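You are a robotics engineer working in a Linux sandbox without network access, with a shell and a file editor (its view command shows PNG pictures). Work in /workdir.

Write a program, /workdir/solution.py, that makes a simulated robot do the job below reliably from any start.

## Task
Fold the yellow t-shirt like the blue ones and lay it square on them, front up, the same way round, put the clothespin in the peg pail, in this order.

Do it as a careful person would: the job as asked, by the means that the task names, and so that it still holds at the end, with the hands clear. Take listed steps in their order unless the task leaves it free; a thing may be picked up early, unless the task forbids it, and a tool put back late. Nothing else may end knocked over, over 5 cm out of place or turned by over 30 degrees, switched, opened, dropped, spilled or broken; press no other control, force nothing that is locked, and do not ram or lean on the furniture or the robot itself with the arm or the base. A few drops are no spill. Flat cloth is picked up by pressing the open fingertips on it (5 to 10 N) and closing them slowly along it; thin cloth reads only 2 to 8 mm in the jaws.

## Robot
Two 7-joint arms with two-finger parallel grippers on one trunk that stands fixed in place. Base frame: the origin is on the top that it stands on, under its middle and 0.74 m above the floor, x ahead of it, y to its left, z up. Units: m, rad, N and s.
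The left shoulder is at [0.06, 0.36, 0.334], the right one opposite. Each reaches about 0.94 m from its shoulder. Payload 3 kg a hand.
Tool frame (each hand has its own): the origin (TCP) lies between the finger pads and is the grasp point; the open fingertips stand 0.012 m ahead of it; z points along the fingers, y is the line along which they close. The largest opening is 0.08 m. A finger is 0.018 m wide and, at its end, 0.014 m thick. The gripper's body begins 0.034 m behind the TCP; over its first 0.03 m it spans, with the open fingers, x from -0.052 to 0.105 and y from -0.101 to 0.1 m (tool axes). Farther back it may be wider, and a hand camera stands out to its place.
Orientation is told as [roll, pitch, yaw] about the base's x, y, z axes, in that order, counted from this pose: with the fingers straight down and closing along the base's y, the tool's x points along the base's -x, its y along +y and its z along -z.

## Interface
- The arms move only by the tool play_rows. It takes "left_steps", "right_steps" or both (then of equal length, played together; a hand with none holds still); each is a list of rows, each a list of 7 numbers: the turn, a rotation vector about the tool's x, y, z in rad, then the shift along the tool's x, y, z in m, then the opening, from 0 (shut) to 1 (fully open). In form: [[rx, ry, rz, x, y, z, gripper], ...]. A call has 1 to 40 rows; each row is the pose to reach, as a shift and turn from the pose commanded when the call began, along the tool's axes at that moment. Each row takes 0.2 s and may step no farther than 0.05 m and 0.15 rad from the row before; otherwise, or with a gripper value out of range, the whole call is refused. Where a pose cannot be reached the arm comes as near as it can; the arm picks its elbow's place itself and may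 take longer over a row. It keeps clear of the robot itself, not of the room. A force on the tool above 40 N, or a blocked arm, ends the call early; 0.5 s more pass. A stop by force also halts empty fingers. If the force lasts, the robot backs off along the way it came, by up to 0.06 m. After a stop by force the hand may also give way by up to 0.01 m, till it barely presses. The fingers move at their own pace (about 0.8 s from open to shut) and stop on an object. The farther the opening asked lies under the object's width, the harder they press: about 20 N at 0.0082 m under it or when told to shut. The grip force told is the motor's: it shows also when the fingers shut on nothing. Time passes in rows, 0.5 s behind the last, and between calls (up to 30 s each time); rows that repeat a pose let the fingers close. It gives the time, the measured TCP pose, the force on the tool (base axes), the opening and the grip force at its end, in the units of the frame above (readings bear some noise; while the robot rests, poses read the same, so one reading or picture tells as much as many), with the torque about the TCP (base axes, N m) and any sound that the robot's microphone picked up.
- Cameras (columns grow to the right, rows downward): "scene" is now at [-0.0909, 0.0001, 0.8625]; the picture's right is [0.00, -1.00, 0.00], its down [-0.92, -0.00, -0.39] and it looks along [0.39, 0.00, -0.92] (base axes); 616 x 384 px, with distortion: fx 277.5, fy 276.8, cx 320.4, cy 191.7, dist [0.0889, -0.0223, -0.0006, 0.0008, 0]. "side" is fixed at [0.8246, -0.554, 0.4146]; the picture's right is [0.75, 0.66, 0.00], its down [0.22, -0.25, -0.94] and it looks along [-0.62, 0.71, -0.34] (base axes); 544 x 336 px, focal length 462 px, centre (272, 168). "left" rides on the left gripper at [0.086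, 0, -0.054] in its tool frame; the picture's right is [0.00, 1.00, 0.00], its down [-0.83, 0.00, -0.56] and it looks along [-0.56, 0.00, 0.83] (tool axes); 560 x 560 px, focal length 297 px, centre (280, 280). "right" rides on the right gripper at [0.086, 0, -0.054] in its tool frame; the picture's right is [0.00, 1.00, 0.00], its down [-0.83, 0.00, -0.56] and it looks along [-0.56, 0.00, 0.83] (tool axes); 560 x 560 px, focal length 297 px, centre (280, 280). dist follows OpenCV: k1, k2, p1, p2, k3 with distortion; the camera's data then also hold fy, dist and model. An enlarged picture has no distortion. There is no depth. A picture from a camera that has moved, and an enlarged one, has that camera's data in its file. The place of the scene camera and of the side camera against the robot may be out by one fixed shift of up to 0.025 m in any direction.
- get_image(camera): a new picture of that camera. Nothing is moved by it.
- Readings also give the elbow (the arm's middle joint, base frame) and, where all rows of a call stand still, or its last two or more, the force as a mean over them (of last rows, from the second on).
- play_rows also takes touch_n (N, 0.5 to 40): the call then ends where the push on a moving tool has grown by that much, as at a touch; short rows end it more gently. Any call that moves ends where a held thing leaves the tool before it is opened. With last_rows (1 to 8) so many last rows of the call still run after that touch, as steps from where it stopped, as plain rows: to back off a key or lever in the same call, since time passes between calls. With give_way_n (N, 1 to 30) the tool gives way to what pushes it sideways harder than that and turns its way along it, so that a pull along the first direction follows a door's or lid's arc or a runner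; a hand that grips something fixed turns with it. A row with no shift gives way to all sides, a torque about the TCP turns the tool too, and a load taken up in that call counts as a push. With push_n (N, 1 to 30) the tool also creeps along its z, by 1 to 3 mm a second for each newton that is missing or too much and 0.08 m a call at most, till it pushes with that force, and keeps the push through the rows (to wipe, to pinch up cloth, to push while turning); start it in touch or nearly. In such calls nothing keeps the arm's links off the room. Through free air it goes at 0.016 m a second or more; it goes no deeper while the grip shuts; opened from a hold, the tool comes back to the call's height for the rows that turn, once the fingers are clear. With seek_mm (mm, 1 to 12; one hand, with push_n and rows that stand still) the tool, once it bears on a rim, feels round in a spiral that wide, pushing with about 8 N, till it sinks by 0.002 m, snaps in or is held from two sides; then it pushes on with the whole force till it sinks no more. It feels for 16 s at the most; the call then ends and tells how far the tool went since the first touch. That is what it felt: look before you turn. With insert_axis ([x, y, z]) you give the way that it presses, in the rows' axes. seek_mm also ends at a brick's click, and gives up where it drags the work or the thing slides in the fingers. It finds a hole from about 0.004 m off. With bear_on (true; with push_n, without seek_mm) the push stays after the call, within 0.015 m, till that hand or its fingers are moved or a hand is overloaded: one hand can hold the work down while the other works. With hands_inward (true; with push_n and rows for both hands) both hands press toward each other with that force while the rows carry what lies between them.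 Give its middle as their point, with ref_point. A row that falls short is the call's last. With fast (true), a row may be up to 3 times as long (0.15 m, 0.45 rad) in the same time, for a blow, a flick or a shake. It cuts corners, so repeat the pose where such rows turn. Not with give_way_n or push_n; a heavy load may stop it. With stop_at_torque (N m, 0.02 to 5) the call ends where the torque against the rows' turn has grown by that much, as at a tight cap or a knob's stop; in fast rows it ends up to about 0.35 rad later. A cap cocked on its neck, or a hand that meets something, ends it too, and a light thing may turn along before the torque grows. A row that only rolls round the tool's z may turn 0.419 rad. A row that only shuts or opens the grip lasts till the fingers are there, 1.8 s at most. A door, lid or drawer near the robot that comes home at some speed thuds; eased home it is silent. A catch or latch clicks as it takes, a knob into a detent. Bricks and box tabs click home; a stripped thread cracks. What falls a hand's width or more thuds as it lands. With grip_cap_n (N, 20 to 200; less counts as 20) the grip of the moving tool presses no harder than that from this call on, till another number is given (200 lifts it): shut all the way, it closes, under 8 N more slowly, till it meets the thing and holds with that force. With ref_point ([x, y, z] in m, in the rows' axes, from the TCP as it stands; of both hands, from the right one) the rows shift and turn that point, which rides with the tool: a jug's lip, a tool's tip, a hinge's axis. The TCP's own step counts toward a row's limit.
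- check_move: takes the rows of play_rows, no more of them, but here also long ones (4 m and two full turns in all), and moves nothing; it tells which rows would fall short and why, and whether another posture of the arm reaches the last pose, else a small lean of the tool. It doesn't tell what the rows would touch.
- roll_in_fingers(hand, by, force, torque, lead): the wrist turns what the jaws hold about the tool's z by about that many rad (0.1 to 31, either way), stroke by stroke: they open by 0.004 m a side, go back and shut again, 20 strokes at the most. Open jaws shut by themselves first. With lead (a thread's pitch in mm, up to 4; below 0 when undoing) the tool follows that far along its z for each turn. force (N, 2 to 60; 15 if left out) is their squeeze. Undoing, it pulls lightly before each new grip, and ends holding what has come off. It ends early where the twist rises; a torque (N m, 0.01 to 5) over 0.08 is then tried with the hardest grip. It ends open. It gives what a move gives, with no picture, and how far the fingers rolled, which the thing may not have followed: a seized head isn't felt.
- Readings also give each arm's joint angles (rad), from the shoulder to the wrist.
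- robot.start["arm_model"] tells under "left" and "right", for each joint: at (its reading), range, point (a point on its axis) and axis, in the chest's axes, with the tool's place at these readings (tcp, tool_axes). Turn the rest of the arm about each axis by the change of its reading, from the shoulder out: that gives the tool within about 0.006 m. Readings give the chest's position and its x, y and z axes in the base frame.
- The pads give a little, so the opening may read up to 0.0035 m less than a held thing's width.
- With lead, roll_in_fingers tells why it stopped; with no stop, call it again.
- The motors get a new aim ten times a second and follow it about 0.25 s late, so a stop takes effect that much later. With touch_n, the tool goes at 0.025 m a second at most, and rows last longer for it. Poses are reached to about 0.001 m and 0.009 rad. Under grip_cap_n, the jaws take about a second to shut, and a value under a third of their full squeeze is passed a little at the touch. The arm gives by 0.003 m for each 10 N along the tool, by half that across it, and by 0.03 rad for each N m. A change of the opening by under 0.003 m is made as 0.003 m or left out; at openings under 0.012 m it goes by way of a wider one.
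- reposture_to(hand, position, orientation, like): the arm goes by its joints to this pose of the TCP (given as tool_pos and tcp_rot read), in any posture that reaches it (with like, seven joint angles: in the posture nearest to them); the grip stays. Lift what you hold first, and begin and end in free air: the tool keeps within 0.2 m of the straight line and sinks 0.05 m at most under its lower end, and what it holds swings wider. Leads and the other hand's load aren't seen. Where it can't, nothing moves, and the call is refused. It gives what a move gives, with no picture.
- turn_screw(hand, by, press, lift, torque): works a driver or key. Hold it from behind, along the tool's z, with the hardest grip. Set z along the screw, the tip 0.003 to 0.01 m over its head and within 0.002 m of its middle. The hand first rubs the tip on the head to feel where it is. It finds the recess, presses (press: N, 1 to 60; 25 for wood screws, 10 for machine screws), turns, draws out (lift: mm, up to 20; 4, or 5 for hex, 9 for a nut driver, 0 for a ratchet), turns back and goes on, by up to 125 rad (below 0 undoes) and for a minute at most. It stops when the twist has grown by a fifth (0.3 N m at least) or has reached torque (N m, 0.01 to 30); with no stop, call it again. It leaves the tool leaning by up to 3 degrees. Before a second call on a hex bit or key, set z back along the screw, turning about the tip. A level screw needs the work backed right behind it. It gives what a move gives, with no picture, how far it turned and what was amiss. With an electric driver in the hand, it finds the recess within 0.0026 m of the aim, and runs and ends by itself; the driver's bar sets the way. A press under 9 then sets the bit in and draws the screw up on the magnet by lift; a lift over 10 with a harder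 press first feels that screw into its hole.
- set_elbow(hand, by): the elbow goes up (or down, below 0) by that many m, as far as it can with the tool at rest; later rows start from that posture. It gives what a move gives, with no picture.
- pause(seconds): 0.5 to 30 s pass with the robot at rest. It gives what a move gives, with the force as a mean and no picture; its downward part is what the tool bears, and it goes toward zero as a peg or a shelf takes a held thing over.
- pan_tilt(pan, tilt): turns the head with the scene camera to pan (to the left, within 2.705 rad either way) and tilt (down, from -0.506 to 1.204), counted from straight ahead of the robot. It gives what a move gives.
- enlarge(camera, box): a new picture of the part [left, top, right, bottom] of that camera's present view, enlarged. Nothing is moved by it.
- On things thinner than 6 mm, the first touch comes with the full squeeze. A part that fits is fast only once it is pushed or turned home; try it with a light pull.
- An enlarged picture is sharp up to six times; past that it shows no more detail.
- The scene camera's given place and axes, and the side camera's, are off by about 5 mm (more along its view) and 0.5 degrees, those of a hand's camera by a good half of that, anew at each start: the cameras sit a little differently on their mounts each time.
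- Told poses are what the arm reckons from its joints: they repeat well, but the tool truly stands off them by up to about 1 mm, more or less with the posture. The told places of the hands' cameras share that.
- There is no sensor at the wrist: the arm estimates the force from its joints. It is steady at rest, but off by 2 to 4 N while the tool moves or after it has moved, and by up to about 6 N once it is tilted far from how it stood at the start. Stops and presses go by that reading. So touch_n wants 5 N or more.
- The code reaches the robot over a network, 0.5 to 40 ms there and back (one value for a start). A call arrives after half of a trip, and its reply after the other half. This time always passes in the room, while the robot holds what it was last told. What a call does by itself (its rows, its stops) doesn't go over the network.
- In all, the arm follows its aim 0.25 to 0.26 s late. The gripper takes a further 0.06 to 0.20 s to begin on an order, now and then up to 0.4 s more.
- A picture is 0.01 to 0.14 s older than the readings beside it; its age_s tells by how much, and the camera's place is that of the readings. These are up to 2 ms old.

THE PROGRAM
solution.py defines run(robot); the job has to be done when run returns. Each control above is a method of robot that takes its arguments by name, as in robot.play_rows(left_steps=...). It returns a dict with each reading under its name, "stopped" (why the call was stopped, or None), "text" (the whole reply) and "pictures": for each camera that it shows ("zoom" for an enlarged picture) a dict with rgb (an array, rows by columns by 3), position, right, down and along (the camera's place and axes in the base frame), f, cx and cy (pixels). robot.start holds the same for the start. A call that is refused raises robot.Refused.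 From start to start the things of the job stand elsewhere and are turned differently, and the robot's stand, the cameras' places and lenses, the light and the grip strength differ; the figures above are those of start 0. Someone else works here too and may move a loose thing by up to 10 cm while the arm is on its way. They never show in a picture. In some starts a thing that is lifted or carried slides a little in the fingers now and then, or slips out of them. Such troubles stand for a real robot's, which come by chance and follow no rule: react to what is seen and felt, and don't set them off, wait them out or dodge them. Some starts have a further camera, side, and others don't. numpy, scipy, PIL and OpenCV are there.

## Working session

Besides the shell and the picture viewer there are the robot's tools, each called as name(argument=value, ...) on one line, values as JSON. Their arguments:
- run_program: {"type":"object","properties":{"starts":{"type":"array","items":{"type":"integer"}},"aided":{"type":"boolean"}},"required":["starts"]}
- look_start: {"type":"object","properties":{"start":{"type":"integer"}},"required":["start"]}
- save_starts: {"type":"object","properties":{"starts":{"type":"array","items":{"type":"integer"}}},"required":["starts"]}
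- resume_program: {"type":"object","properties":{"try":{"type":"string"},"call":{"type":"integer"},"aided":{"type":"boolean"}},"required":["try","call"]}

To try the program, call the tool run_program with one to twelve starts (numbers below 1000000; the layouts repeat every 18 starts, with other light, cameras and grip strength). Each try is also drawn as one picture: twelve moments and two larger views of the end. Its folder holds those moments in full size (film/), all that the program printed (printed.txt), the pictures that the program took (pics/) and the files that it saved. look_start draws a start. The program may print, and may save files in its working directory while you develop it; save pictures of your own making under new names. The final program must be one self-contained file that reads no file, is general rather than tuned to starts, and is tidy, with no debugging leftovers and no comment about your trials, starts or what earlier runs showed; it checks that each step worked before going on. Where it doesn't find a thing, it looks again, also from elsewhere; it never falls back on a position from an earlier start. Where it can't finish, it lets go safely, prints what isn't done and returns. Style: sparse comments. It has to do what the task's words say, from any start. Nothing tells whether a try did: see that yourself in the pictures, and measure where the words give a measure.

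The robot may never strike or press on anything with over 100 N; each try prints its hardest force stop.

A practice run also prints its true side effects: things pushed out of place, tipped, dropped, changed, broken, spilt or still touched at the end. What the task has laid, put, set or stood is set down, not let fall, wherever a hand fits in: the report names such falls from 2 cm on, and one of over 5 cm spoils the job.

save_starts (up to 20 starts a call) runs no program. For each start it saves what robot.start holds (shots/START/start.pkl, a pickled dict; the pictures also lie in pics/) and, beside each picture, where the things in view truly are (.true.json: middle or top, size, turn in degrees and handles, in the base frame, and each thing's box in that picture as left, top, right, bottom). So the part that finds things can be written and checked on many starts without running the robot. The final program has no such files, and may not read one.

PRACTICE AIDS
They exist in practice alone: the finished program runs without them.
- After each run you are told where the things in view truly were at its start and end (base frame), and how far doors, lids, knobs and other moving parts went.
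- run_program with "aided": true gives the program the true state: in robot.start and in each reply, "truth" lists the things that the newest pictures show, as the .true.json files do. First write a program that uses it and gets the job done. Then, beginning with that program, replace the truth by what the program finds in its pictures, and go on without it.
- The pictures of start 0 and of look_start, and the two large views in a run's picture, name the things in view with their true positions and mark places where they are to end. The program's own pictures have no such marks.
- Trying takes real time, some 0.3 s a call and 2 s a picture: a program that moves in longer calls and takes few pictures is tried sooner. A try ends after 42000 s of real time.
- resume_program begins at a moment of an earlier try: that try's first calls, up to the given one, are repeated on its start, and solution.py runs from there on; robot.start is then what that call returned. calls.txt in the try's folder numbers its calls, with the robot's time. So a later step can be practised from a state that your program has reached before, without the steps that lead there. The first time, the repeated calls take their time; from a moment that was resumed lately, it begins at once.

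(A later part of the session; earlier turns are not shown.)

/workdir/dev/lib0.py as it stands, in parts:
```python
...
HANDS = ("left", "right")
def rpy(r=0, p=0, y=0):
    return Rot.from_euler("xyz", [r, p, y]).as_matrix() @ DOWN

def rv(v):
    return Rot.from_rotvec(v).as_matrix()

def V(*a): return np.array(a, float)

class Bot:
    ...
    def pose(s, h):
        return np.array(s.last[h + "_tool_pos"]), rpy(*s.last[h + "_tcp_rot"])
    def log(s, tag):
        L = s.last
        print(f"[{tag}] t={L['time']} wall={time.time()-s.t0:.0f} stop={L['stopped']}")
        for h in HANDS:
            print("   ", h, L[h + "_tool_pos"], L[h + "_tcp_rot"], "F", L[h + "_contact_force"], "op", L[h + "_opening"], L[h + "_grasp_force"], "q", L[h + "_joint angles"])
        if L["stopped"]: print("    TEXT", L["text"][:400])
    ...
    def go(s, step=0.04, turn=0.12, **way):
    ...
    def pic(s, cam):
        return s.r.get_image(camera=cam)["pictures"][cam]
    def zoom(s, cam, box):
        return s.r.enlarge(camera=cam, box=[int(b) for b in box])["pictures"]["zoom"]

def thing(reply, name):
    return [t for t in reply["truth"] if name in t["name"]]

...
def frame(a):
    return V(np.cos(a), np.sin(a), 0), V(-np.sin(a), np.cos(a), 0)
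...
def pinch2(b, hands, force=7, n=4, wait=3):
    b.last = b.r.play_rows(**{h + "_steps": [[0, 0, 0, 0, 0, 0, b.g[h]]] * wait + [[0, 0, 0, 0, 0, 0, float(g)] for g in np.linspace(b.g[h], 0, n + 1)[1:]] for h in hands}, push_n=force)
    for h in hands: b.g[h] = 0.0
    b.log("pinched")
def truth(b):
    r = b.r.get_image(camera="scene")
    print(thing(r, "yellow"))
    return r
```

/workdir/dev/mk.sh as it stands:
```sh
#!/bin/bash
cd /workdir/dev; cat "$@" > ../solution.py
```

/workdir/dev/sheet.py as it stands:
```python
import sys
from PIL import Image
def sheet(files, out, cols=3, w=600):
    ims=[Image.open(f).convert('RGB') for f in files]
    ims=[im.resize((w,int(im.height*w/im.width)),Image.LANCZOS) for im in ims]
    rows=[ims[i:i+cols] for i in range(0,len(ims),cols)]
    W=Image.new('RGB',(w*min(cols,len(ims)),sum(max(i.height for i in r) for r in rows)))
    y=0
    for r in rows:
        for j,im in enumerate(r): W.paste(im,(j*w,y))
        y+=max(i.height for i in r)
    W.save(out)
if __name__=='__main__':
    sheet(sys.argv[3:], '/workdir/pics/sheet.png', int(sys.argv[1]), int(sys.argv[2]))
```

resume_program(try="004_start0", call=16, aided=true)

```text
start 0: the program ran to its end; ended at 29 s after 26 calls; force stops 0; side effects: none; picture: runs/005_start0/film.png
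truly, at the start (base frame, m): small yellow t-shirt middle [0.354, -0.155, 0.002], its own corners (two of the hem, then the upper outer ends) [[0.604, -0.291, 0.002], [0.563, 0.039, 0.002], [0.209, 0.081, 0.003], [0.272, -0.42, 0.003]], the middle of its top edge [0.153, -0.18, 0.002], 100% lying open; clothespin middle [0.006, 0.215, 0.005], turned -131.0 degrees; peg pail middle [0.199, 0.224, 0.043], turned 154.0 degrees; small folded blue t-shirt middle [0.488, 0.245, 0.031], turned 86.0 degrees; small folded blue t-shirt middle [0.478, 0.246, 0.01], turned 83.0 degrees
truly, at the end (base frame, m): small yellow t-shirt middle [0.394, -0.112, 0.007], its own corners (two of the hem, then the upper outer ends) [[0.579, -0.252, 0.002], [0.592, -0.223, 0.002], [0.263, -0.094, 0.006], [0.352, 0.016, 0.001]], the middle of its top edge [0.221, -0.011, 0.002], 51% lying open; clothespin middle [0.006, 0.215, 0.005], turned -131.0 degrees; peg pail middle [0.199, 0.224, 0.043], turned 154.0 degrees; small folded blue t-shirt middle [0.488, 0.245, 0.031], turned 86.0 degrees; small folded blue t-shirt middle [0.478, 0.246, 0.01], turned 83.0 degrees
[[(-0.095, 0.19)]] t=19.6 wall=134 stop=None
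    left [0.1847, -0.0964, 0.1909] [0.0, -0.005, -0.614] F [0.8, -1.2, 1.0] op 0.0041 18.0 q [0.738, 0.002, 0.565, 2.477, -0.007, 0.66, 0.696]
    right [0.5052, -0.321, 0.1904] [0.005, 0.002, 2.533] F [0.6, 0.6, 0.2] op 0.0041 19.4 q [-0.129, -0.065, 0.222, 2.559, 0.014, 0.648, -2.452]
[[(0.005, 0.095)]] t=21.6 wall=231 stop=None
    left [0.2424, -0.0134, 0.0951] [-0.005, 0.002, -0.612] F [0.1, -1.2, 0.1] op 0.0041 18.0 q [0.644, 0.143, 0.436, 2.672, -0.164, 0.342, 0.618]
    right [0.5633, -0.2371, 0.0951] [-0.002, 0.004, 2.534] F [-0.2, -0.9, -0.2] op 0.0041 20.3 q [-0.009, 0.34, 0.23, 2.335, -0.169, 0.476, -2.173]
[[(0.085, 0.022)]] t=23.5 wall=352 stop=None
    left [0.2894, 0.052, 0.0216] [0.007, 0.002, -0.613] F [0.2, -2.0, 1.1] op 0.0041 17.3 q [0.7, 0.347, 0.127, 2.7, -0.463, 0.11, 0.668]
    right [0.6089, -0.1724, 0.0227] [0.002, 0.0, 2.527] F [-0.6, 0.0, 0.7] op 0.0041 19.8 q [0.131, 0.641, 0.182, 2.063, -0.25, 0.459, -2.026]
[[(0.085, 0.022)]] t=24.9 wall=396 stop=None
    left [0.2885, 0.0513, 0.0228] [-0.005, 0.004, -0.602] F [0.2, -1.2, -0.5] op 0.0322 0.1 q [0.672, 0.346, 0.155, 2.704, -0.442, 0.108, 0.654]
    right [0.6083, -0.1722, 0.0216] [-0.003, -0.003, 2.529] F [-1.1, 0.1, 0.2] op 0.0322 0.1 q [0.126, 0.644, 0.187, 2.065, -0.246, 0.454, -2.032]
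[[(0.09, 0.05), (0.09, 0.25)]] t=26.7 wall=420 stop=None
    left [0.2914, 0.0561, 0.2491] [0.0, -0.005, -0.611] F [1.7, -1.9, -0.6] op 0.0322 0.0 q [0.52, -0.422, 0.414, 2.707, 0.223, 0.833, 0.14]
    right [0.6105, -0.1681, 0.2505] [-0.003, -0.002, 2.529] F [0.4, -0.3, -1.2] op 0.0322 0.0 q [0.061, 0.201, 0.284, 2.04, -0.065, 0.908, -2.149]
[{'name': 'small yellow t-shirt', 'centre': [0.394, -0.112, 0.007], 'corners': [[0.627, -0.177, 0.008], [0.284, 0.064, 0.014], [0.18, -0.069, 0.006], [0.533, -0.318, 0.003]], 'top_z': 0.021, 'own_corners': [[0.579, -0.252, 0.002], [0.592, -0.223, 0.002], [0.263, -0.094, 0.006], [0.352, 0.016, 0.001]], 'lies_open': 0.51, 'neck': [0.221, -0.011, 0.002]}]
[{'name': 'small yellow t-shirt', 'centre': [0.394, -0.112, 0.007], 'corners': [[0.627, -0.177, 0.008], [0.284, 0.064, 0.014], [0.18, -0.069, 0.006], [0.533, -0.318, 0.003]], 'top_z': 0.021, 'own_corners': [[0.579, -0.252, 0.002], [0.592, -0.223, 0.002], [0.263, -0.094, 0.006], [0.352, 0.016, 0.001]], 'lies_open': 0.51, 'neck': [0.221, -0.011, 0.002]}]
```

```bash
cd /workdir/runs/; d=$(ls -d */ | tail -1); cd $d/pics; ls *.png; cat ../calls.txt | tr '\n' ';'
```

```text
019_scene.png
021_left.png
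022_right.png
023_side.png
026_left.png
027_right.png
028_side.png
030_left.png
031_right.png
032_side.png
034_left.png
035_right.png
036_side.png
039_left.png
040_right.png
041_side.png
042_scene.png
044_right.png
045_zoom.png
046_side.png
047_scene.png
1 6.2 s play_rows;2 6.2 s get_image;3 6.2 s get_image;4 10.6 s play_rows;5 10.6 s get_image;6 10.6 s get_image;7 10.6 s get_image;8 12.3 s play_rows;9 12.3 s get_image;10 12.4 s get_image;11 12.4 s get_image;12 16.4 s play_rows;13 16.4 s get_image;14 16.4 s get_image;15 16.4 s get_image;16 16.5 s get_image;17 19.6 s play_rows;18 19.6 s get_image;19 19.6 s get_image;20 19.6 s get_image;21 21.6 s play_rows;22 21.6 s get_image;23 21.6 s get_image;24 21.7 s get_image;25 23.5 s play_rows;26 23.6 s get_image;27 23.6 s get_image;28 23.6 s get_image;29 24.9 s play_rows;30 24.9 s get_image;31 24.9 s get_image;32 24.9 s get_image;33 26.7 s play_rows;34 26.7 s get_image;35 26.7 s get_image;36 26.8 s get_image;37 26.8 s get_image;38 28.5 s play_rows;39 28.5 s get_image;40 28.6 s enlarge;41 28.6 s get_image;42 28.6 s get_image;
```

```bash
cd /workdir/runs/005_start0/pics; python3 /workdir/dev/sheet.py 4 460 022_right.png 027_right.png 031_right.png 035_right.png 021_left.png 026_left.png 030_left.png 034_left.png 044_right.png 039_left.png 045_zoom.png 046_side.png
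```

```text
(no output)
```

View /workdir/pics/sheet.png

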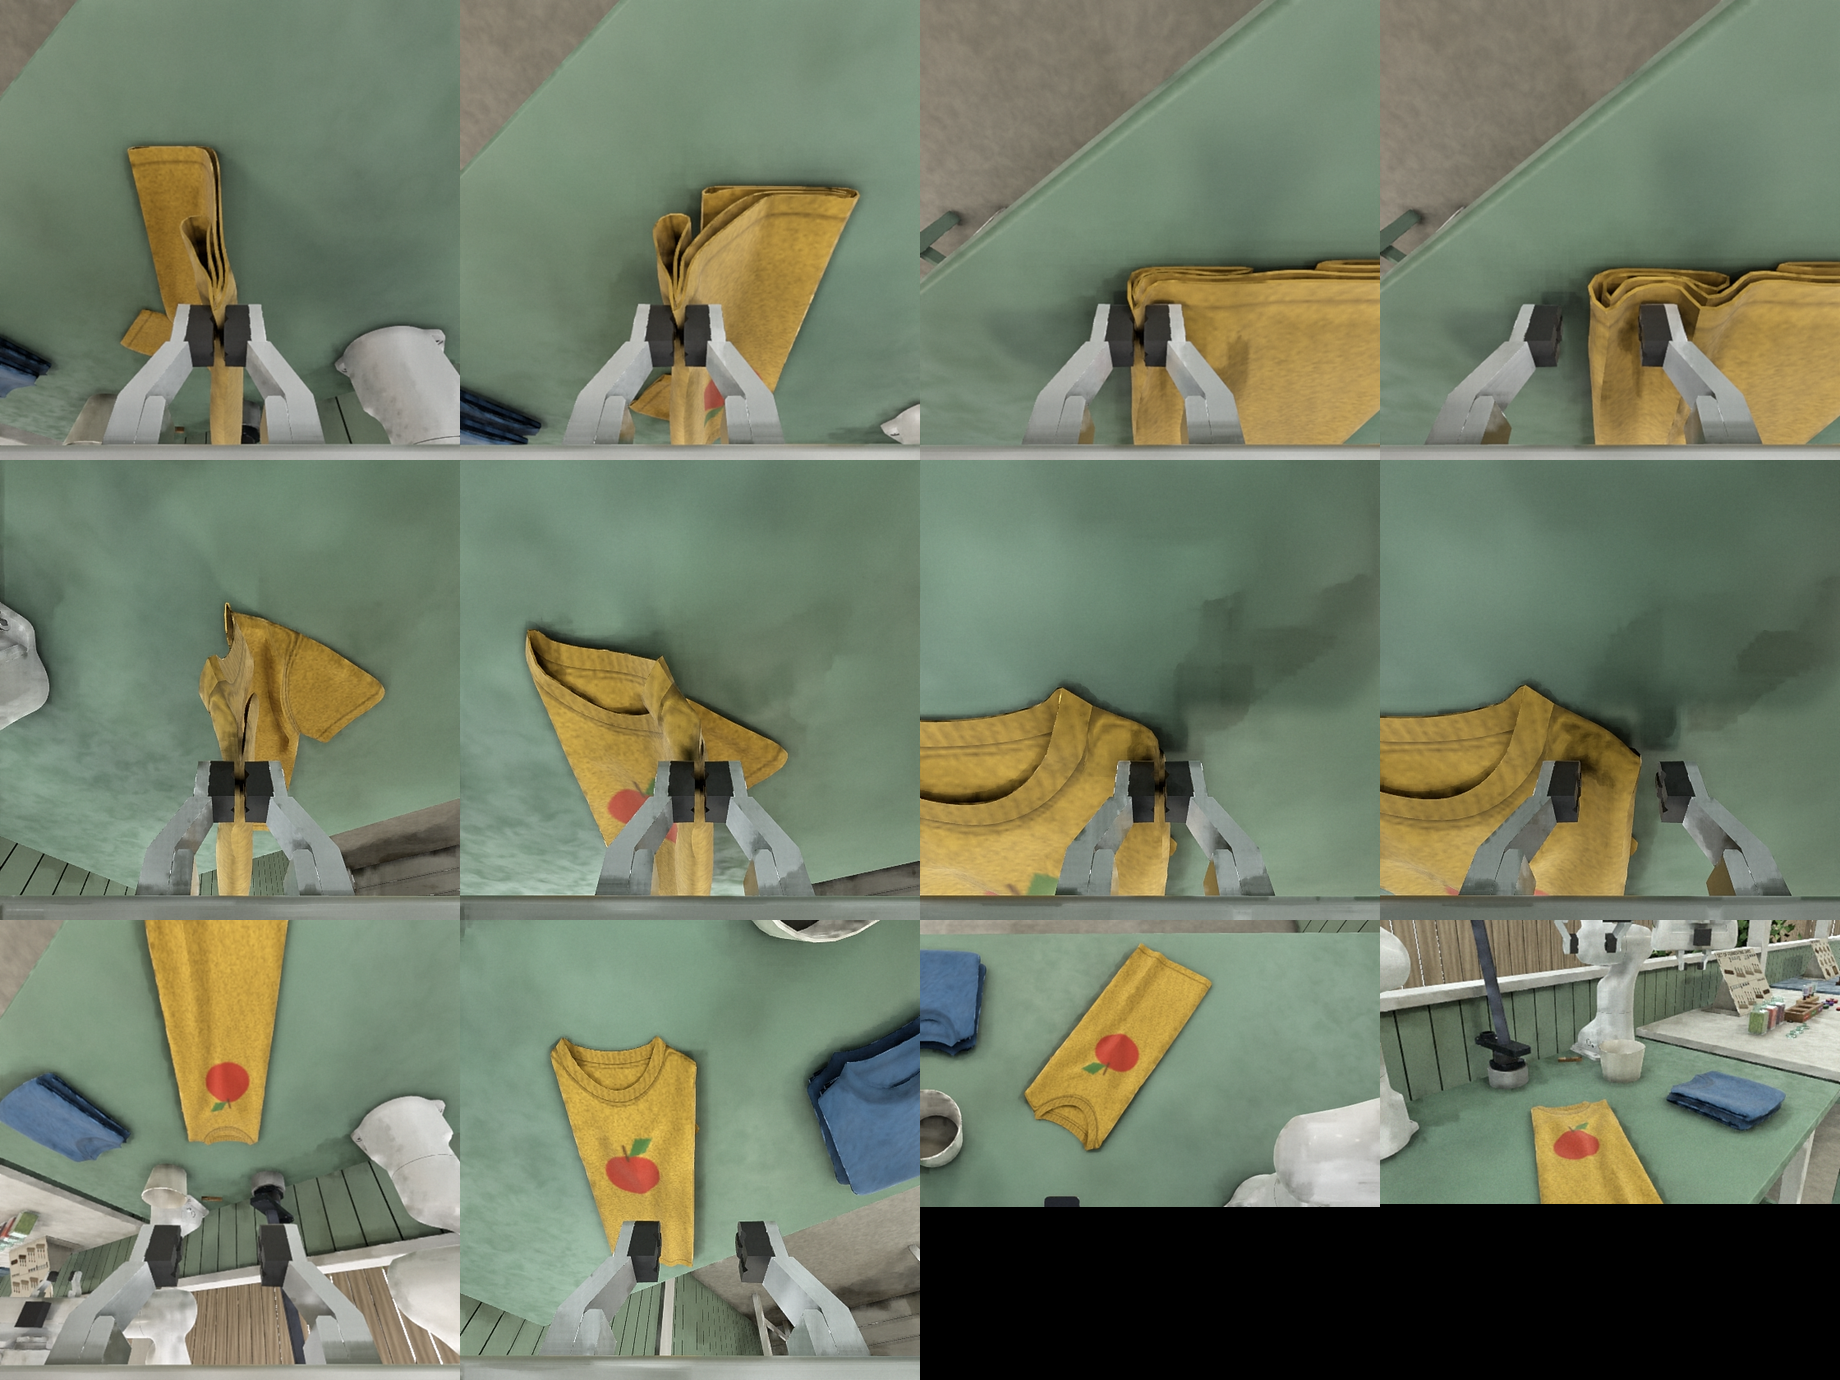

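```bash
cd /workdir/dev && cat >> lib0.py <<'EOF'
def check(b, **way):
    args = {}
    for h, pts in way.items():
        p0, R0 = b.pose(h)
        args[h + "_steps"] = [[float(x) for x in (*Rot.from_matrix(R0.T @ R).as_rotvec(), *(R0.T @ (p - p0)), 0.5)] for p, R in pts]
    r = b.r.check_move(**args)
    print("CHECK", r["text"][:700], [k for k in r])
    return r
EOF
cat > e4.py <<'EOF'
def run(robot):
    b = Bot(robot)
    t = thing(robot.start, "yellow")[0]
    cs = np.array(t["corners"]); cs[:, 2] = 0
    hem = (cs[0] + cs[3]) / 2; top = (cs[1] + cs[2]) / 2
    a = np.arctan2(*(hem - top)[1::-1]); u, v = frame(a)
    c = hem - 0.21 * u
    tilt = 0.25; half = 0.06
    def RL(a): return rpy(0, 0, a - np.pi / 2) @ rv(V(0, -tilt, 0))
    def RR(a): return rpy(0, 0, a + np.pi / 2) @ rv(V(0, -tilt, 0))
    print("axes", RL(a)[:, 2], v)
    check(b, left=[(c + half * v + 0.12 * Z, RL(a)), (c + half * v + 0.02 * Z, RL(a))], right=[(c - half * v + 0.12 * Z, RR(a)), (c - half * v + 0.02 * Z, RR(a))])
    def both(c, a, pts, g=None, pics=True, **kw):
        u, v = frame(a)
        b.go(left=[(c + s * u + half * v + z * Z, RL(a), g) for s, z in pts],
             right=[(c + s * u - half * v + z * Z, RR(a), g) for s, z in pts], **kw)
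        b.log(str(pts))
        if pics: b.pic("left"); b.pic("right"); b.pic("side")
    both(c, a, [(0, 0.12), (0, 0.024)], g=0.55, pics=False)
    if b.last["stopped"]: return
    pinch2(b, HANDS)
    b.pic("left"); b.pic("right"); b.pic("side")
    both(c, a, [(0, 0.32)], step=0.025)
    pile = max(thing(robot.start, "blue"), key=lambda t: t["centre"][2])
    pc = V(*pile["centre"][:2], 0.042); pa = np.radians(pile["yaw"] - 90)
    both(pc, pa, [(-0.14, 0.28), (-0.14, 0.225)], step=0.03, turn=0.08)
    both(pc, pa, [(-0.06, 0.16)], step=0.02)
    both(pc, pa, [(0.10, 0.03)], step=0.02)
    both(pc, pa, [(0.10, 0.03)], g=0.2, pics=False)
    both(pc, pa, [(0.112, 0.033), (0.125, 0.05)], g=0.4)
    b.go(left=(V(0.42, 0.3, 0.28), rpy(0, 0.2, 0)), right=(V(0.52, -0.15, 0.3),), step=0.048)
    b.pic("left"); b.zoom("scene", [210, 95, 300, 175]); b.zoom("side", [330, 160, 500, 260])
    truth(b)
EOF
python3 - <<'EOF'
exec(open('/workdir/dev/lib0.py').read())
print((rpy(0,0,-np.pi/2)@rv(V(0,-.25,0))).round(2))
EOF
./mk.sh lib0.py e4.py
```

```text
[[-0.    1.    0.  ]
 [ 0.97  0.   -0.25]
 [-0.25  0.   -0.97]]
```

resume_program(try="005_start0", call=42, aided=true)

```text
start 0: the program ran to its end; ended at 30 s after 2 calls; force stops 0; side effects: none; picture: runs/006_start0/film.png
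truly, at the start (base frame, m): small yellow t-shirt middle [0.354, -0.155, 0.002], its own corners (two of the hem, then the upper outer ends) [[0.604, -0.291, 0.002], [0.563, 0.039, 0.002], [0.209, 0.081, 0.003], [0.272, -0.42, 0.003]], the middle of its top edge [0.153, -0.18, 0.002], 100% lying open; clothespin middle [0.006, 0.215, 0.005], turned -131.0 degrees; peg pail middle [0.199, 0.224, 0.043], turned 154.0 degrees; small folded blue t-shirt middle [0.488, 0.245, 0.031], turned 86.0 degrees; small folded blue t-shirt middle [0.478, 0.246, 0.01], turned 83.0 degrees
truly, at the end (base frame, m): small yellow t-shirt middle [0.394, -0.112, 0.007], its own corners (two of the hem, then the upper outer ends) [[0.579, -0.252, 0.002], [0.592, -0.223, 0.002], [0.263, -0.094, 0.006], [0.352, 0.016, 0.001]], the middle of its top edge [0.221, -0.011, 0.002], 51% lying open; clothespin middle [0.006, 0.215, 0.005], turned -131.0 degrees; peg pail middle [0.199, 0.224, 0.043], turned 154.0 degrees; small folded blue t-shirt middle [0.488, 0.245, 0.031], turned 86.0 degrees; small folded blue t-shirt middle [0.478, 0.246, 0.01], turned 83.0 degrees
axes [-0.14242254 -0.20229814 -0.96891242] [0.575668   0.81768353 0.        ]
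CHECK every row is in reach ['stopped', 'text', 'every row is in reach', 'truth', 'pictures']
[[(0, 0.12), (0, 0.024)]] t=29.7 wall=3 stop=stopped in row 1 (left hand): the arm was blocked; the commanded pose is now the measured one
    left [0.3514, 0.3021, 0.2997] [-0.002, 0.0, -0.605] F [-1.4, -1.5, 0.3] op 0.0322 0.1 q [0.435, -0.819, -0.239, 2.852, -0.192, 1.101, -0.246]
    right [0.5212, -0.219, 0.3802] [-0.002, -0.295, 2.533] F [0.8, 0.0, -1.6] op 0.0322 0.1 q [-0.03, -0.113, 0.23, 2.046, 0.241, 1.417, -2.398]
    TEXT time: 29.7
left_tool_pos: [0.3514, 0.3021, 0.2997]
left_tcp_rot: [-0.002, 0.0, -0.605]
left_contact_force: [-1.4, -1.5, 0.3]
left_wrist_torque: [-0.05, -0.21, 0.11]
left_opening: 0.0322
left_grasp_force: 0.1
left_joint angles: [0.435, -0.819, -0.239, 2.852, -0.192, 1.101, -0.246]
left_elbow: [-0.0909, 0.452, 0.6079]
right_tool_pos: [0.5212, -0.219, 0.3802]
right_tcp_rot: [-0.002, -0.295, 2.533]
ri
```

```bash
cd /workdir/runs/; d=$(ls -d */ | tail -1); cd $d/pics; ls *.png | tr '\n' ' '; tail -n +42 ../calls.txt | tr '\n' ';'; head -12 ../printed.txt
```

```text
049_scene.png 42 28.6 s get_image;43 28.7 s check_move;44 29.7 s play_rows;axes [-0.14242254 -0.20229814 -0.96891242] [0.575668   0.81768353 0.        ]
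CHECK every row is in reach ['stopped', 'text', 'every row is in reach', 'truth', 'pictures']
[[(0, 0.12), (0, 0.024)]] t=29.7 wall=3 stop=stopped in row 1 (left hand): the arm was blocked; the commanded pose is now the measured one
    left [0.3514, 0.3021, 0.2997] [-0.002, 0.0, -0.605] F [-1.4, -1.5, 0.3] op 0.0322 0.1 q [0.435, -0.819, -0.239, 2.852, -0.192, 1.101, -0.246]
    right [0.5212, -0.219, 0.3802] [-0.002, -0.295, 2.533] F [0.8, 0.0, -1.6] op 0.0322 0.1 q [-0.03, -0.113, 0.23, 2.046, 0.241, 1.417, -2.398]
    TEXT time: 29.7
left_tool_pos: [0.3514, 0.3021, 0.2997]
left_tcp_rot: [-0.002, 0.0, -0.605]
left_contact_force: [-1.4, -1.5, 0.3]
left_wrist_torque: [-0.05, -0.21, 0.11]
left_opening: 0.0322
left_grasp_force: 0.1
```

View /workdir/runs/006_start0/film.png

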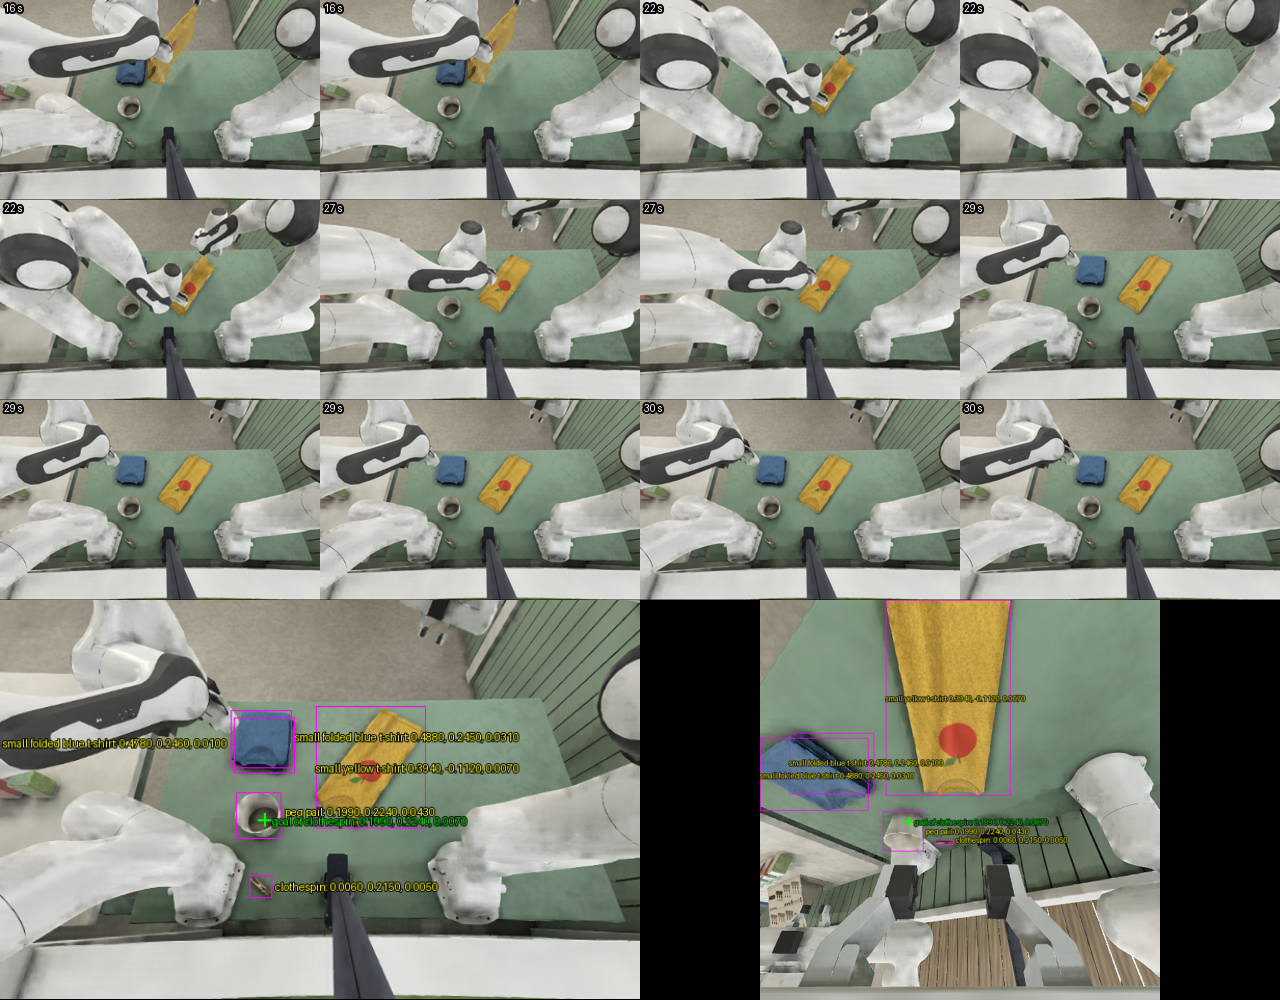

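```bash
cd /workdir/dev && python3 - <<'EOF'
s=open('e4.py').read()
s=s.replace('''    check(b, left=[(c + half''','''    b.go(left=(V(0.40, 0.2, 0.3),)); b.log("probe"); print(b.last["text"][-900:])
    check(b, left=[(c + half''')
s=s.replace('''    if b.last["stopped"]: return''','''    if b.last["stopped"]:
        print(b.last["text"]); return''')
open('e4.py','w').write(s)
EOF
./mk.sh lib0.py e4.py
```

```text
(no output)
```

resume_program(try="005_start0", call=42, aided=true)

```text
start 0: the program ran to its end; ended at 62 s after 33 calls; force stops 0; side effects: none; picture: runs/007_start0/film.png
truly, at the start (base frame, m): small yellow t-shirt middle [0.354, -0.155, 0.002], its own corners (two of the hem, then the upper outer ends) [[0.604, -0.291, 0.002], [0.563, 0.039, 0.002], [0.209, 0.081, 0.003], [0.272, -0.42, 0.003]], the middle of its top edge [0.153, -0.18, 0.002], 100% lying open; clothespin middle [0.006, 0.215, 0.005], turned -131.0 degrees; peg pail middle [0.199, 0.224, 0.043], turned 154.0 degrees; small folded blue t-shirt middle [0.488, 0.245, 0.031], turned 86.0 degrees; small folded blue t-shirt middle [0.478, 0.246, 0.01], turned 83.0 degrees
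truly, at the end (base frame, m): small yellow t-shirt middle [0.504, 0.239, 0.058], its own corners (two of the hem, then the upper outer ends) [[0.421, 0.171, 0.046], [0.448, 0.289, 0.06], [0.448, 0.21, 0.07], [0.452, 0.279, 0.052]], the middle of its top edge [0.395, 0.237, 0.043], 28% lying open; clothespin middle [0.006, 0.215, 0.005], turned -131.0 degrees; peg pail middle [0.199, 0.224, 0.043], turned 154.0 degrees; small folded blue t-shirt middle [0.488, 0.245, 0.031], turned 86.0 degrees; small folded blue t-shirt middle [0.478, 0.246, 0.01], turned 83.0 degrees
ft hand): the arm was blocked (upper arm on something outside); the commanded pose is now the measured one
    left [0.3624, 0.2734, 0.3189] [0.0, -0.251, -1.703] F [0.6, -1.6, -0.1] op 0.0076 9.0 q [-2.059, 1.124, 2.288, 2.766, -0.555, 1.236, -0.962]
    right [0.3479, 0.1566, 0.3241] [-0.009, -0.246, 1.447] F [1.5, 0.7, -0.3] op 0.0064 9.2 q [-0.12, 0.079, 1.18, 2.122, 0.019, 0.757, -0.408]
    TEXT time: 50.4
left_tool_pos: [0.3624, 0.2734, 0.3189]
left_tcp_rot: [0.0, -0.251, -1.703]
left_contact_force: [0.6, -1.6, -0.1]
left_wrist_torque: [0.12, 0.01, -0.07]
left_opening: 0.0076
left_grasp_force: 9.0
left_joint angles: [-2.059, 1.124, 2.288, 2.766, -0.555, 1.236, -0.962]
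left_elbow: [-0.008, 0.6199, 0.5189]
right_tool_pos: [0.3479, 0.1566, 0.3241]
right_tcp_rot: [-0.009, -0.246, 1.447]
righ
[[(-0.06, 0.16)]] t=52.6 wall=562 stop=None
    left [0.4323, 0.3087, 0.2017] [-0.002, -0.255, -1.646] F [0.7, -2.6, 0.5] op 0.0076 9.5 q [-1.901, 0.855, 1.819, 2.724, -0.775, 0.874, -1.038]
    right [0.4245, 0.1896, 0.2015] [-0.002, -0.255, 1.497] F [1.1, 0.3, -0.7] op 0.0064 9.0 q [0.194, 0.56, 0.826, 1.939, -0.449, 0.627, -0.264]
[[(0.1, 0.03)]] t=55.4 wall=624 stop=None
    left [0.5926, 0.299, 0.0726] [-0.002, -0.248, -1.64] F [-0.4, -1.9, 0.0] op 0.0076 9.0 q [-1.058, 0.899, 1.058, 2.194, -0.887, 0.686, -1.056]
    right [0.5834, 0.1788, 0.0723] [0.005, -0.251, 1.503] F [0.2, -0.7, 0.4] op 0.0067 9.3 q [0.284, 1.021, 0.627, 1.447, -0.536, 0.675, -0.494]
[[(0.1, 0.03)]] t=56.7 wall=659 stop=None
    left [0.592, 0.298, 0.0722] [-0.002, -0.246, -1.632] F [0.5, -0.5, 0.5] op 0.0156 0.0 q [-1.056, 0.895, 1.056, 2.197, -0.888, 0.679, -1.044]
    right [0.5837, 0.1776, 0.0724] [-0.005, -0.246, 1.503] F [1.5, 0.7, -0.9] op 0.0156 0.2 q [0.288, 1.014, 0.618, 1.456, -0.543, 0.668, -0.485]
[[(0.112, 0.033), (0.125, 0.05)]] t=57.8 wall=678 stop=None
    left [0.6163, 0.2964, 0.0918] [0.005, -0.253, -1.642] F [0.8, -0.6, 1.6] op 0.0317 0.1 q [-1.04, 0.906, 1.087, 2.128, -0.84, 0.735, -1.086]
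    right [0.6081, 0.1769, 0.0911] [0.004, -0.246, 1.501] F [1.0, 0.5, -1.5] op 0.0315 0.0 q [0.284, 1.035, 0.635, 1.358, -0.511, 0.75, -0.539]
[{'name': 'small yellow t-shirt', 'centre': [0.504, 0.239, 0.058], 'corners': [[0.609, 0.319, 0.065], [0.41, 0.336, 0.045], [0.391, 0.149, 0.062], [0.599, 0.163, 0.063]], 'top_z': 0.082, 'own_corners': [[0.421, 0.171, 0.046], [0.448, 0.289, 0.06], [0.448, 0.21, 0.07], [0.452, 0.279, 0.052]], 'lies_open': 0.28, 'neck': [0.395, 0.237, 0.043]}]
```

```bash
cd /workdir/runs/; d=$(ls -d */ | tail -1); cd $d/pics; ls *.png | tr '\n' ' '; tail -n +42 ../calls.txt | tr '\n' ';'; head -24 ../printed.txt
```

```text
050_scene.png 057_left.png 058_right.png 059_side.png 061_left.png 062_right.png 063_side.png 066_left.png 067_right.png 068_side.png 070_left.png 071_right.png 072_side.png 075_left.png 076_right.png 077_side.png 080_left.png 081_right.png 082_side.png 085_left.png 086_zoom.png 087_zoom.png 088_scene.png 42 28.6 s get_image;43 29.8 s play_rows;44 29.8 s check_move;45 35.1 s play_rows;46 42.9 s play_rows;47 42.9 s get_image;48 42.9 s get_image;49 43.0 s get_image;50 46.2 s play_rows;51 46.2 s get_image;52 46.3 s get_image;53 46.3 s get_image;54 50.4 s play_rows;55 50.4 s get_image;56 50.5 s get_image;57 50.5 s get_image;58 52.6 s play_rows;59 52.6 s get_image;60 52.7 s get_image;61 52.7 s get_image;62 55.4 s play_rows;63 55.5 s get_image;64 55.5 s get_image;65 55.5 s get_image;66 56.7 s play_rows;67 57.8 s play_rows;68 57.8 s get_image;69 57.8 s get_image;70 57.8 s get_image;71 61.4 s play_rows;72 61.4 s get_image;73 61.5 s enlarge;74 61.5 s enlarge;75 61.5 s get_image;axes [-0.14242254 -0.20229814 -0.96891242] [0.575668   0.81768353 0.        ]
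[probe] t=29.8 wall=2 stop=None
    left [0.3999, 0.1995, 0.2992] [0.002, 0.0, -0.614] F [-2.1, -0.3, -0.2] op 0.0322 0.1 q [0.339, -0.496, 0.101, 2.655, 0.056, 0.983, -0.216]
    right [0.5212, -0.2199, 0.3797] [-0.002, -0.295, 2.533] F [-0.2, 0.9, -0.7] op 0.0322 0.1 q [-0.031, -0.113, 0.23, 2.049, 0.241, 1.415, -2.4]
time: 29.8
left_tool_pos: [0.3999, 0.1995, 0.2992]
left_tcp_rot: [0.002, 0.0, -0.614]
left_contact_force: [-2.1, -0.3, -0.2]
left_wrist_torque: [-0.22, -0.08, 0.07]
left_opening: 0.0322
left_grasp_force: 0.1
left_joint angles: [0.339, -0.496, 0.101, 2.655, 0.056, 0.983, -0.216]
left_elbow: [-0.0169, 0.378, 0.6509]
right_tool_pos: [0.5212, -0.2199, 0.3797]
right_tcp_rot: [-0.002, -0.295, 2.533]
right_contact_force: [-0.2, 0.9, -0.7]
right_wrist_torque: [0.12, 0.06, 0.0]
right_opening: 0.0322
right_grasp_force: 0.1
right_joint angles: [-0.031, -0.113, 0.23, 2.049, 0.241, 1.415, -2.4]
right_elbow: [0.1039, -0.3429, 0.6569]
left joints allow a turn about the tool's z of: [4.363, -2.967]
chest position: [-0.0001, -0.0001, 0.3341]
chest axes: [[1.0, 0.0, 0.0], [0.0, 1.0, 0.0], [0.0, 0.0, 1.0]]
```

```bash
cd /workdir/runs/007_start0/pics; grep -A2 '^\[' ../printed.txt | sed -n 4,20p | cut -c1-220; python3 /workdir/dev/sheet.py 4 460 057_left.png 061_left.png 063_side.png 068_side.png 067_right.png 071_right.png 072_side.png 076_right.png 085_left.png 086_zoom.png 087_zoom.png 081_right.png
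```

```text
--
[[(0, 0.12), (0, 0.024)]] t=35.1 wall=18 stop=None
    left [0.4435, -0.0781, 0.0257] [0.004, -0.253, -2.185] F [-0.3, -2.2, 0.8] op 0.0442 0.1 q [0.056, 0.826, 0.7, 2.066, -0.572, 0.454, -1.082]
    right [0.3711, -0.1766, 0.0243] [0.003, -0.248, 0.962] F [0.9, 0.2, 0.3] op 0.0442 0.0 q [0.494, 0.382, 0.183, 2.536, 2.208, 0.012, -2.512]
[pinched] t=42.9 wall=296 stop=None
    left [0.4424, -0.0808, 0.0184] [0.005, -0.248, -2.185] F [-0.4, -2.3, 7.6] op 0.0083 10.0 q [0.08, 0.84, 0.681, 2.054, -0.583, 0.445, -1.07]
    right [0.3727, -0.1746, 0.0185] [0.005, -0.243, 0.958] F [0.0, -0.5, 7.2] op 0.0069 10.2 q [0.515, 0.405, 0.166, 2.519, 2.215, 0.014, -2.513]
[[(0, 0.32)]] t=46.2 wall=395 stop=None
    left [0.4426, -0.0766, 0.317] [-0.002, -0.251, -2.182] F [0.1, -2.9, -0.2] op 0.0078 9.6 q [-0.489, 0.367, 1.374, 2.019, -0.136, 0.99, -1.25]
    right [0.3728, -0.1761, 0.3189] [-0.001, -0.246, 0.96] F [1.6, -0.2, -1.5] op 0.0069 9.9 q [-0.016, -0.778, 0.501, 2.78, 0.6, 0.941, -0.897]
[[(-0.14, 0.28), (-0.14, 0.225)]] t=50.4 wall=507 stop=stopped in row 14 (left hand): the arm was blocked (upper arm on something outside); the commanded pose is now the measured one
    left [0.3624, 0.2734, 0.3189] [0.0, -0.251, -1.703] F [0.6, -1.6, -0.1] op 0.0076 9.0 q [-2.059, 1.124, 2.288, 2.766, -0.555, 1.236, -0.962]
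    right [0.3479, 0.1566, 0.3241] [-0.009, -0.246, 1.447] F [1.5, 0.7, -0.3] op 0.0064 9.2 q [-0.12, 0.079, 1.18, 2.122, 0.019, 0.757, -0.408]
--
[[(-0.06, 0.16)]] t=52.6 wall=562 stop=None
    left [0.4323, 0.3087, 0.2017] [-0.002, -0.255, -1.646] F [0.7, -2.6, 0.5] op 0.0076 9.5 q [-1.901, 0.855, 1.819, 2.724, -0.775, 0.874, -1.038]
    right [0.4245, 0.1896, 0.2015] [-0.002, -0.255, 1.497] F [1.1, 0.3, -0.7] op 0.0064 9.0 q [0.194, 0.56, 0.826, 1.939, -0.449, 0.627, -0.264]
```

View /workdir/pics/sheet.png

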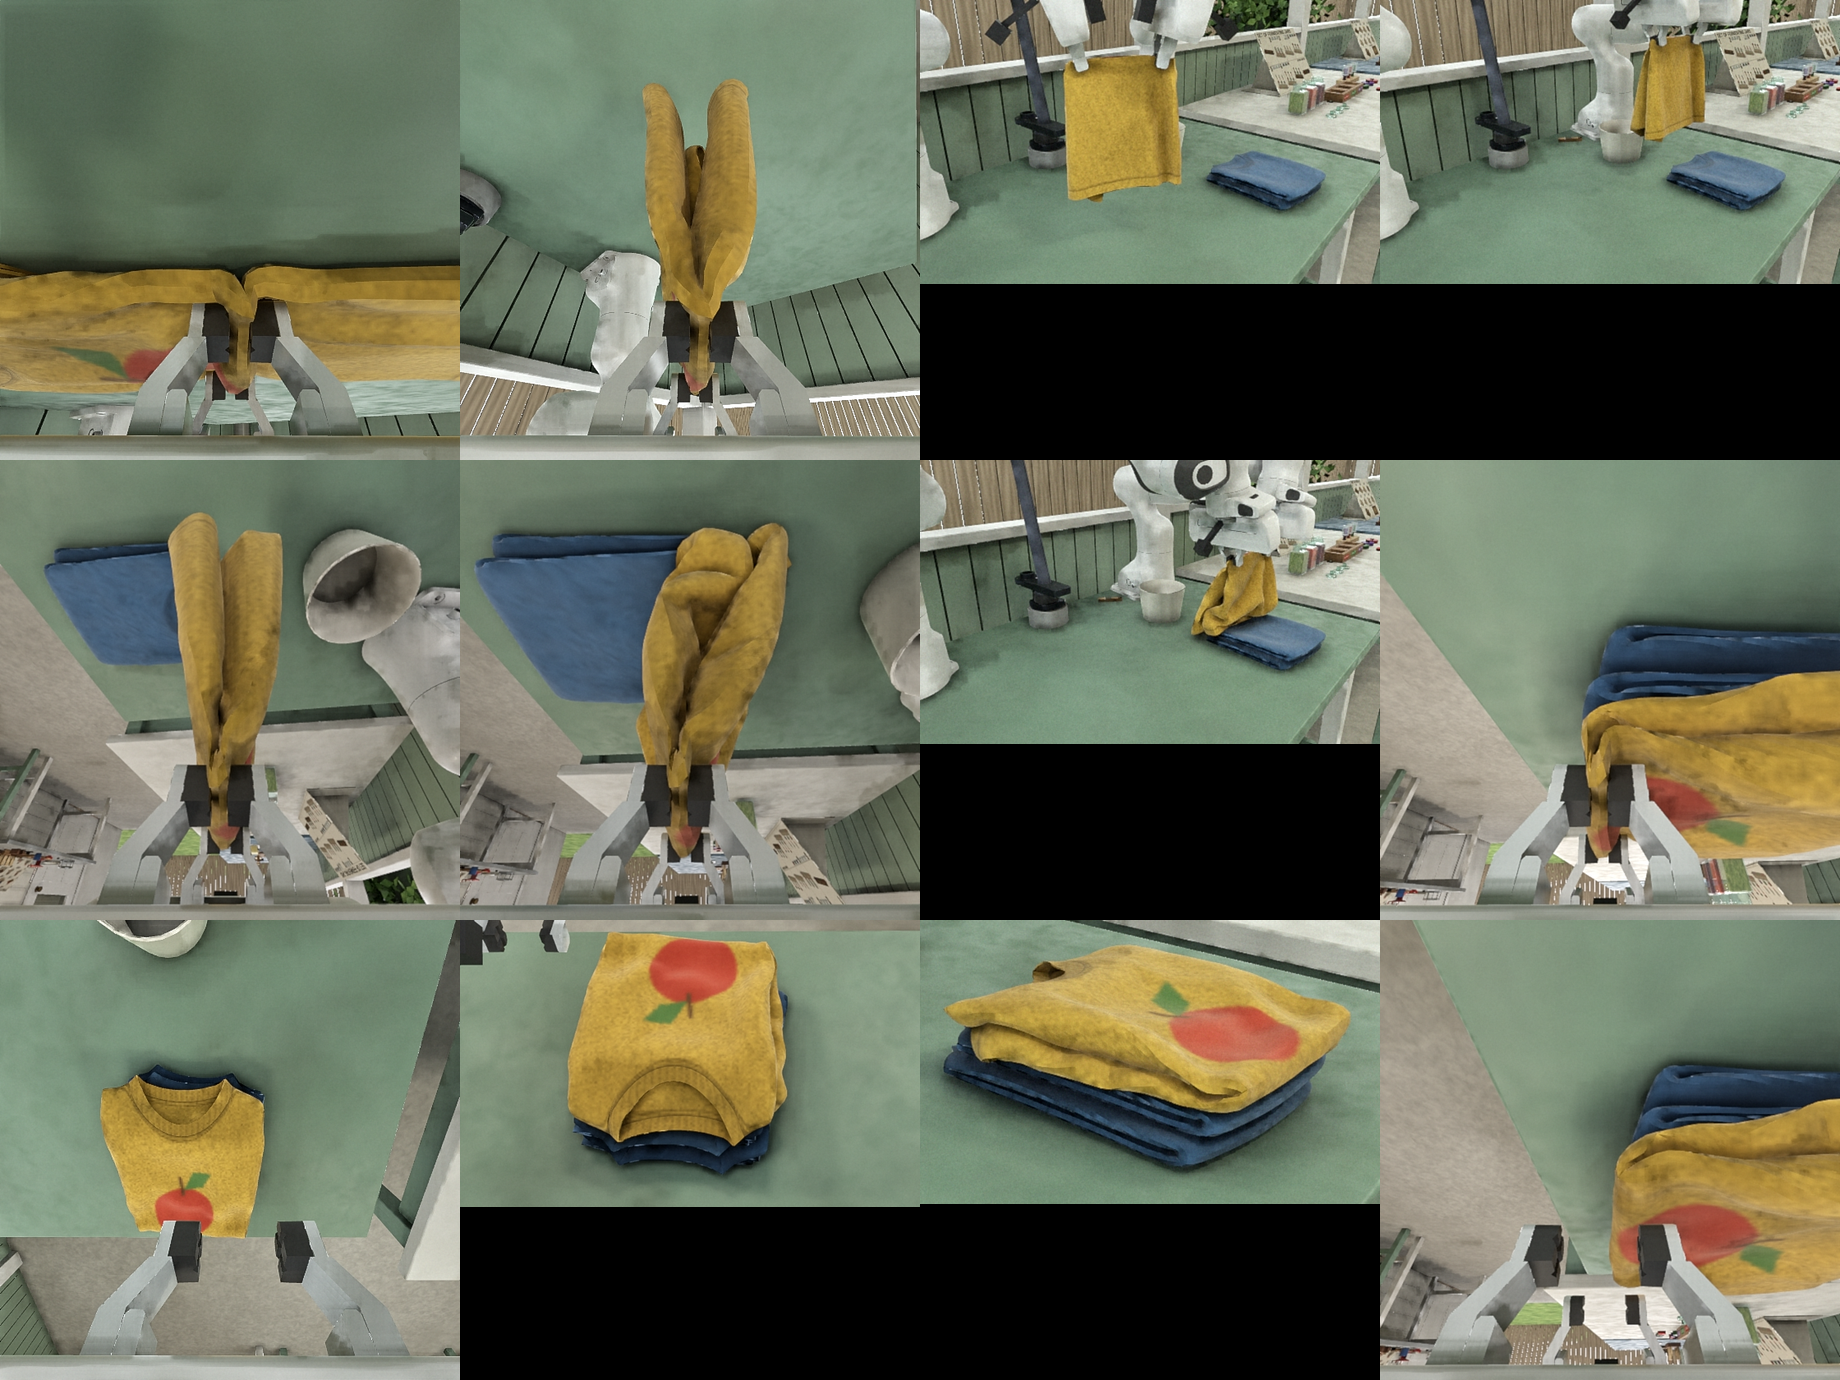

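```bash
cd /workdir/dev && cat > e5.py <<'EOF'
def run(robot):
    b = Bot(robot)
    t = thing(robot.start, "yellow")[0]
    cs = np.array(t["corners"]); cs[:, 2] = 0
    hem = (cs[0] + cs[3]) / 2; top = (cs[1] + cs[2]) / 2
    a = np.arctan2(*(hem - top)[1::-1]); u, v = frame(a)
    c = hem - 0.21 * u
    tilt = 0.2; half = 0.064
    def RL(a): return rpy(0, 0, a - np.pi / 2) @ rv(V(0, -tilt, 0))
    def RR(a): return rpy(0, 0, a + np.pi / 2) @ rv(V(0, -tilt, 0))
    b.go(left=(V(0.40, 0.2, 0.3),))
    def both(c, a, pts, g=None, pics=True, **kw):
        u, v = frame(a)
        b.go(left=[(c + s * u + half * v + z * Z, RL(a), g) for s, z in pts],
             right=[(c + s * u - half * v + z * Z, RR(a), g) for s, z in pts], **kw)
        b.log(str(pts))
        if pics: b.pic("right"); b.pic("side")
    both(c, a, [(0, 0.12), (0, 0.021)], g=0.5, pics=False)
    if b.last["stopped"]:
        print(b.last["text"]); return
    pinch2(b, HANDS, n=2, wait=2)
    c2 = V(0.47, -0.13, 0); a2 = np.radians(-10)
    both(c, a, [(0, 0.16)], step=0.035, pics=False)
    both(c2, a2, [(-0.15, 0.25)], step=0.03)
    both(c2, a2, [(-0.12, 0.205), (-0.06, 0.19)], step=0.02)
    both(c2, a2, [(0.0, 0.13)], step=0.025)
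    both(c2, a2, [(0.11, 0.032)], step=0.025)
    both(c2, a2, [(0.11, 0.032)], g=0.2, pics=False)
    both(c2, a2, [(0.122, 0.035), (0.135, 0.05), (0.135, 0.12)], g=0.4, pics=False)
    b.go(left=(V(0.42, -0.1, 0.28), rpy(0, 0.2, 0)), right=(V(0.5, -0.45, 0.3),), step=0.048)
    b.pic("left"); b.zoom("scene", [300, 95, 420, 175]); b.pic("side")
    t = thing(truth(b), "yellow")[0]
    u, v = frame(a2)
    cs = np.array(t["corners"]); cs[:, 2] = 0
    far = cs[np.argsort(cs @ u)[-2:]].mean(0)
    p = far - 0.012 * u
    R = rpy(0, 0, a2 - np.pi / 2)
    b.go(left=[(p + 0.1 * Z, R, 0.62), (p + 0.028 * Z,)], step=0.04)
    b.pic("left")
    pinch2(b, ["left"], n=2, wait=5)
    b.pic("left"); b.pic("side")
    b.go(left=[(p + 0.12 * Z - 0.05 * u,)], step=0.03)
    b.pic("left"); b.pic("side")
    b.go(left=[(p + 0.31 * Z - 0.15 * u,)], step=0.03)
    b.pic("left"); b.pic("side"); truth(b)
    pile = max(thing(robot.start, "blue"), key=lambda t: t["centre"][2])
    pc = V(*pile["centre"][:2], 0.042); pa = np.radians(pile["yaw"] - 90)
    u, v = frame(pa); R = rpy(0, 0, pa - np.pi / 2)
    def one(pts, g=None, **kw):
        b.go(left=[(pc + s * u + z * Z, R, g) for s, z in pts], **kw); b.log(str(pts)); b.pic("left"); b.pic("side")
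    one([(-0.14, 0.27), (-0.145, 0.2)], step=0.035)
    one([(-0.08, 0.18), (-0.03, 0.14)], step=0.02)
    one([(0.10, 0.032)], step=0.025)
    one([(0.10, 0.032)], g=0.25)
    one([(0.112, 0.035), (0.125, 0.05), (0.125, 0.12)], g=0.45)
    b.go(left=(V(0.42, 0.3, 0.28), rpy(0, 0.2, 0)), step=0.048)
    b.pic("left"); b.zoom("scene", [210, 85, 300, 175]); b.zoom("side", [330, 160, 500, 260])
    truth(b)
EOF
./mk.sh lib0.py e5.py
```

```text
(no output)
```

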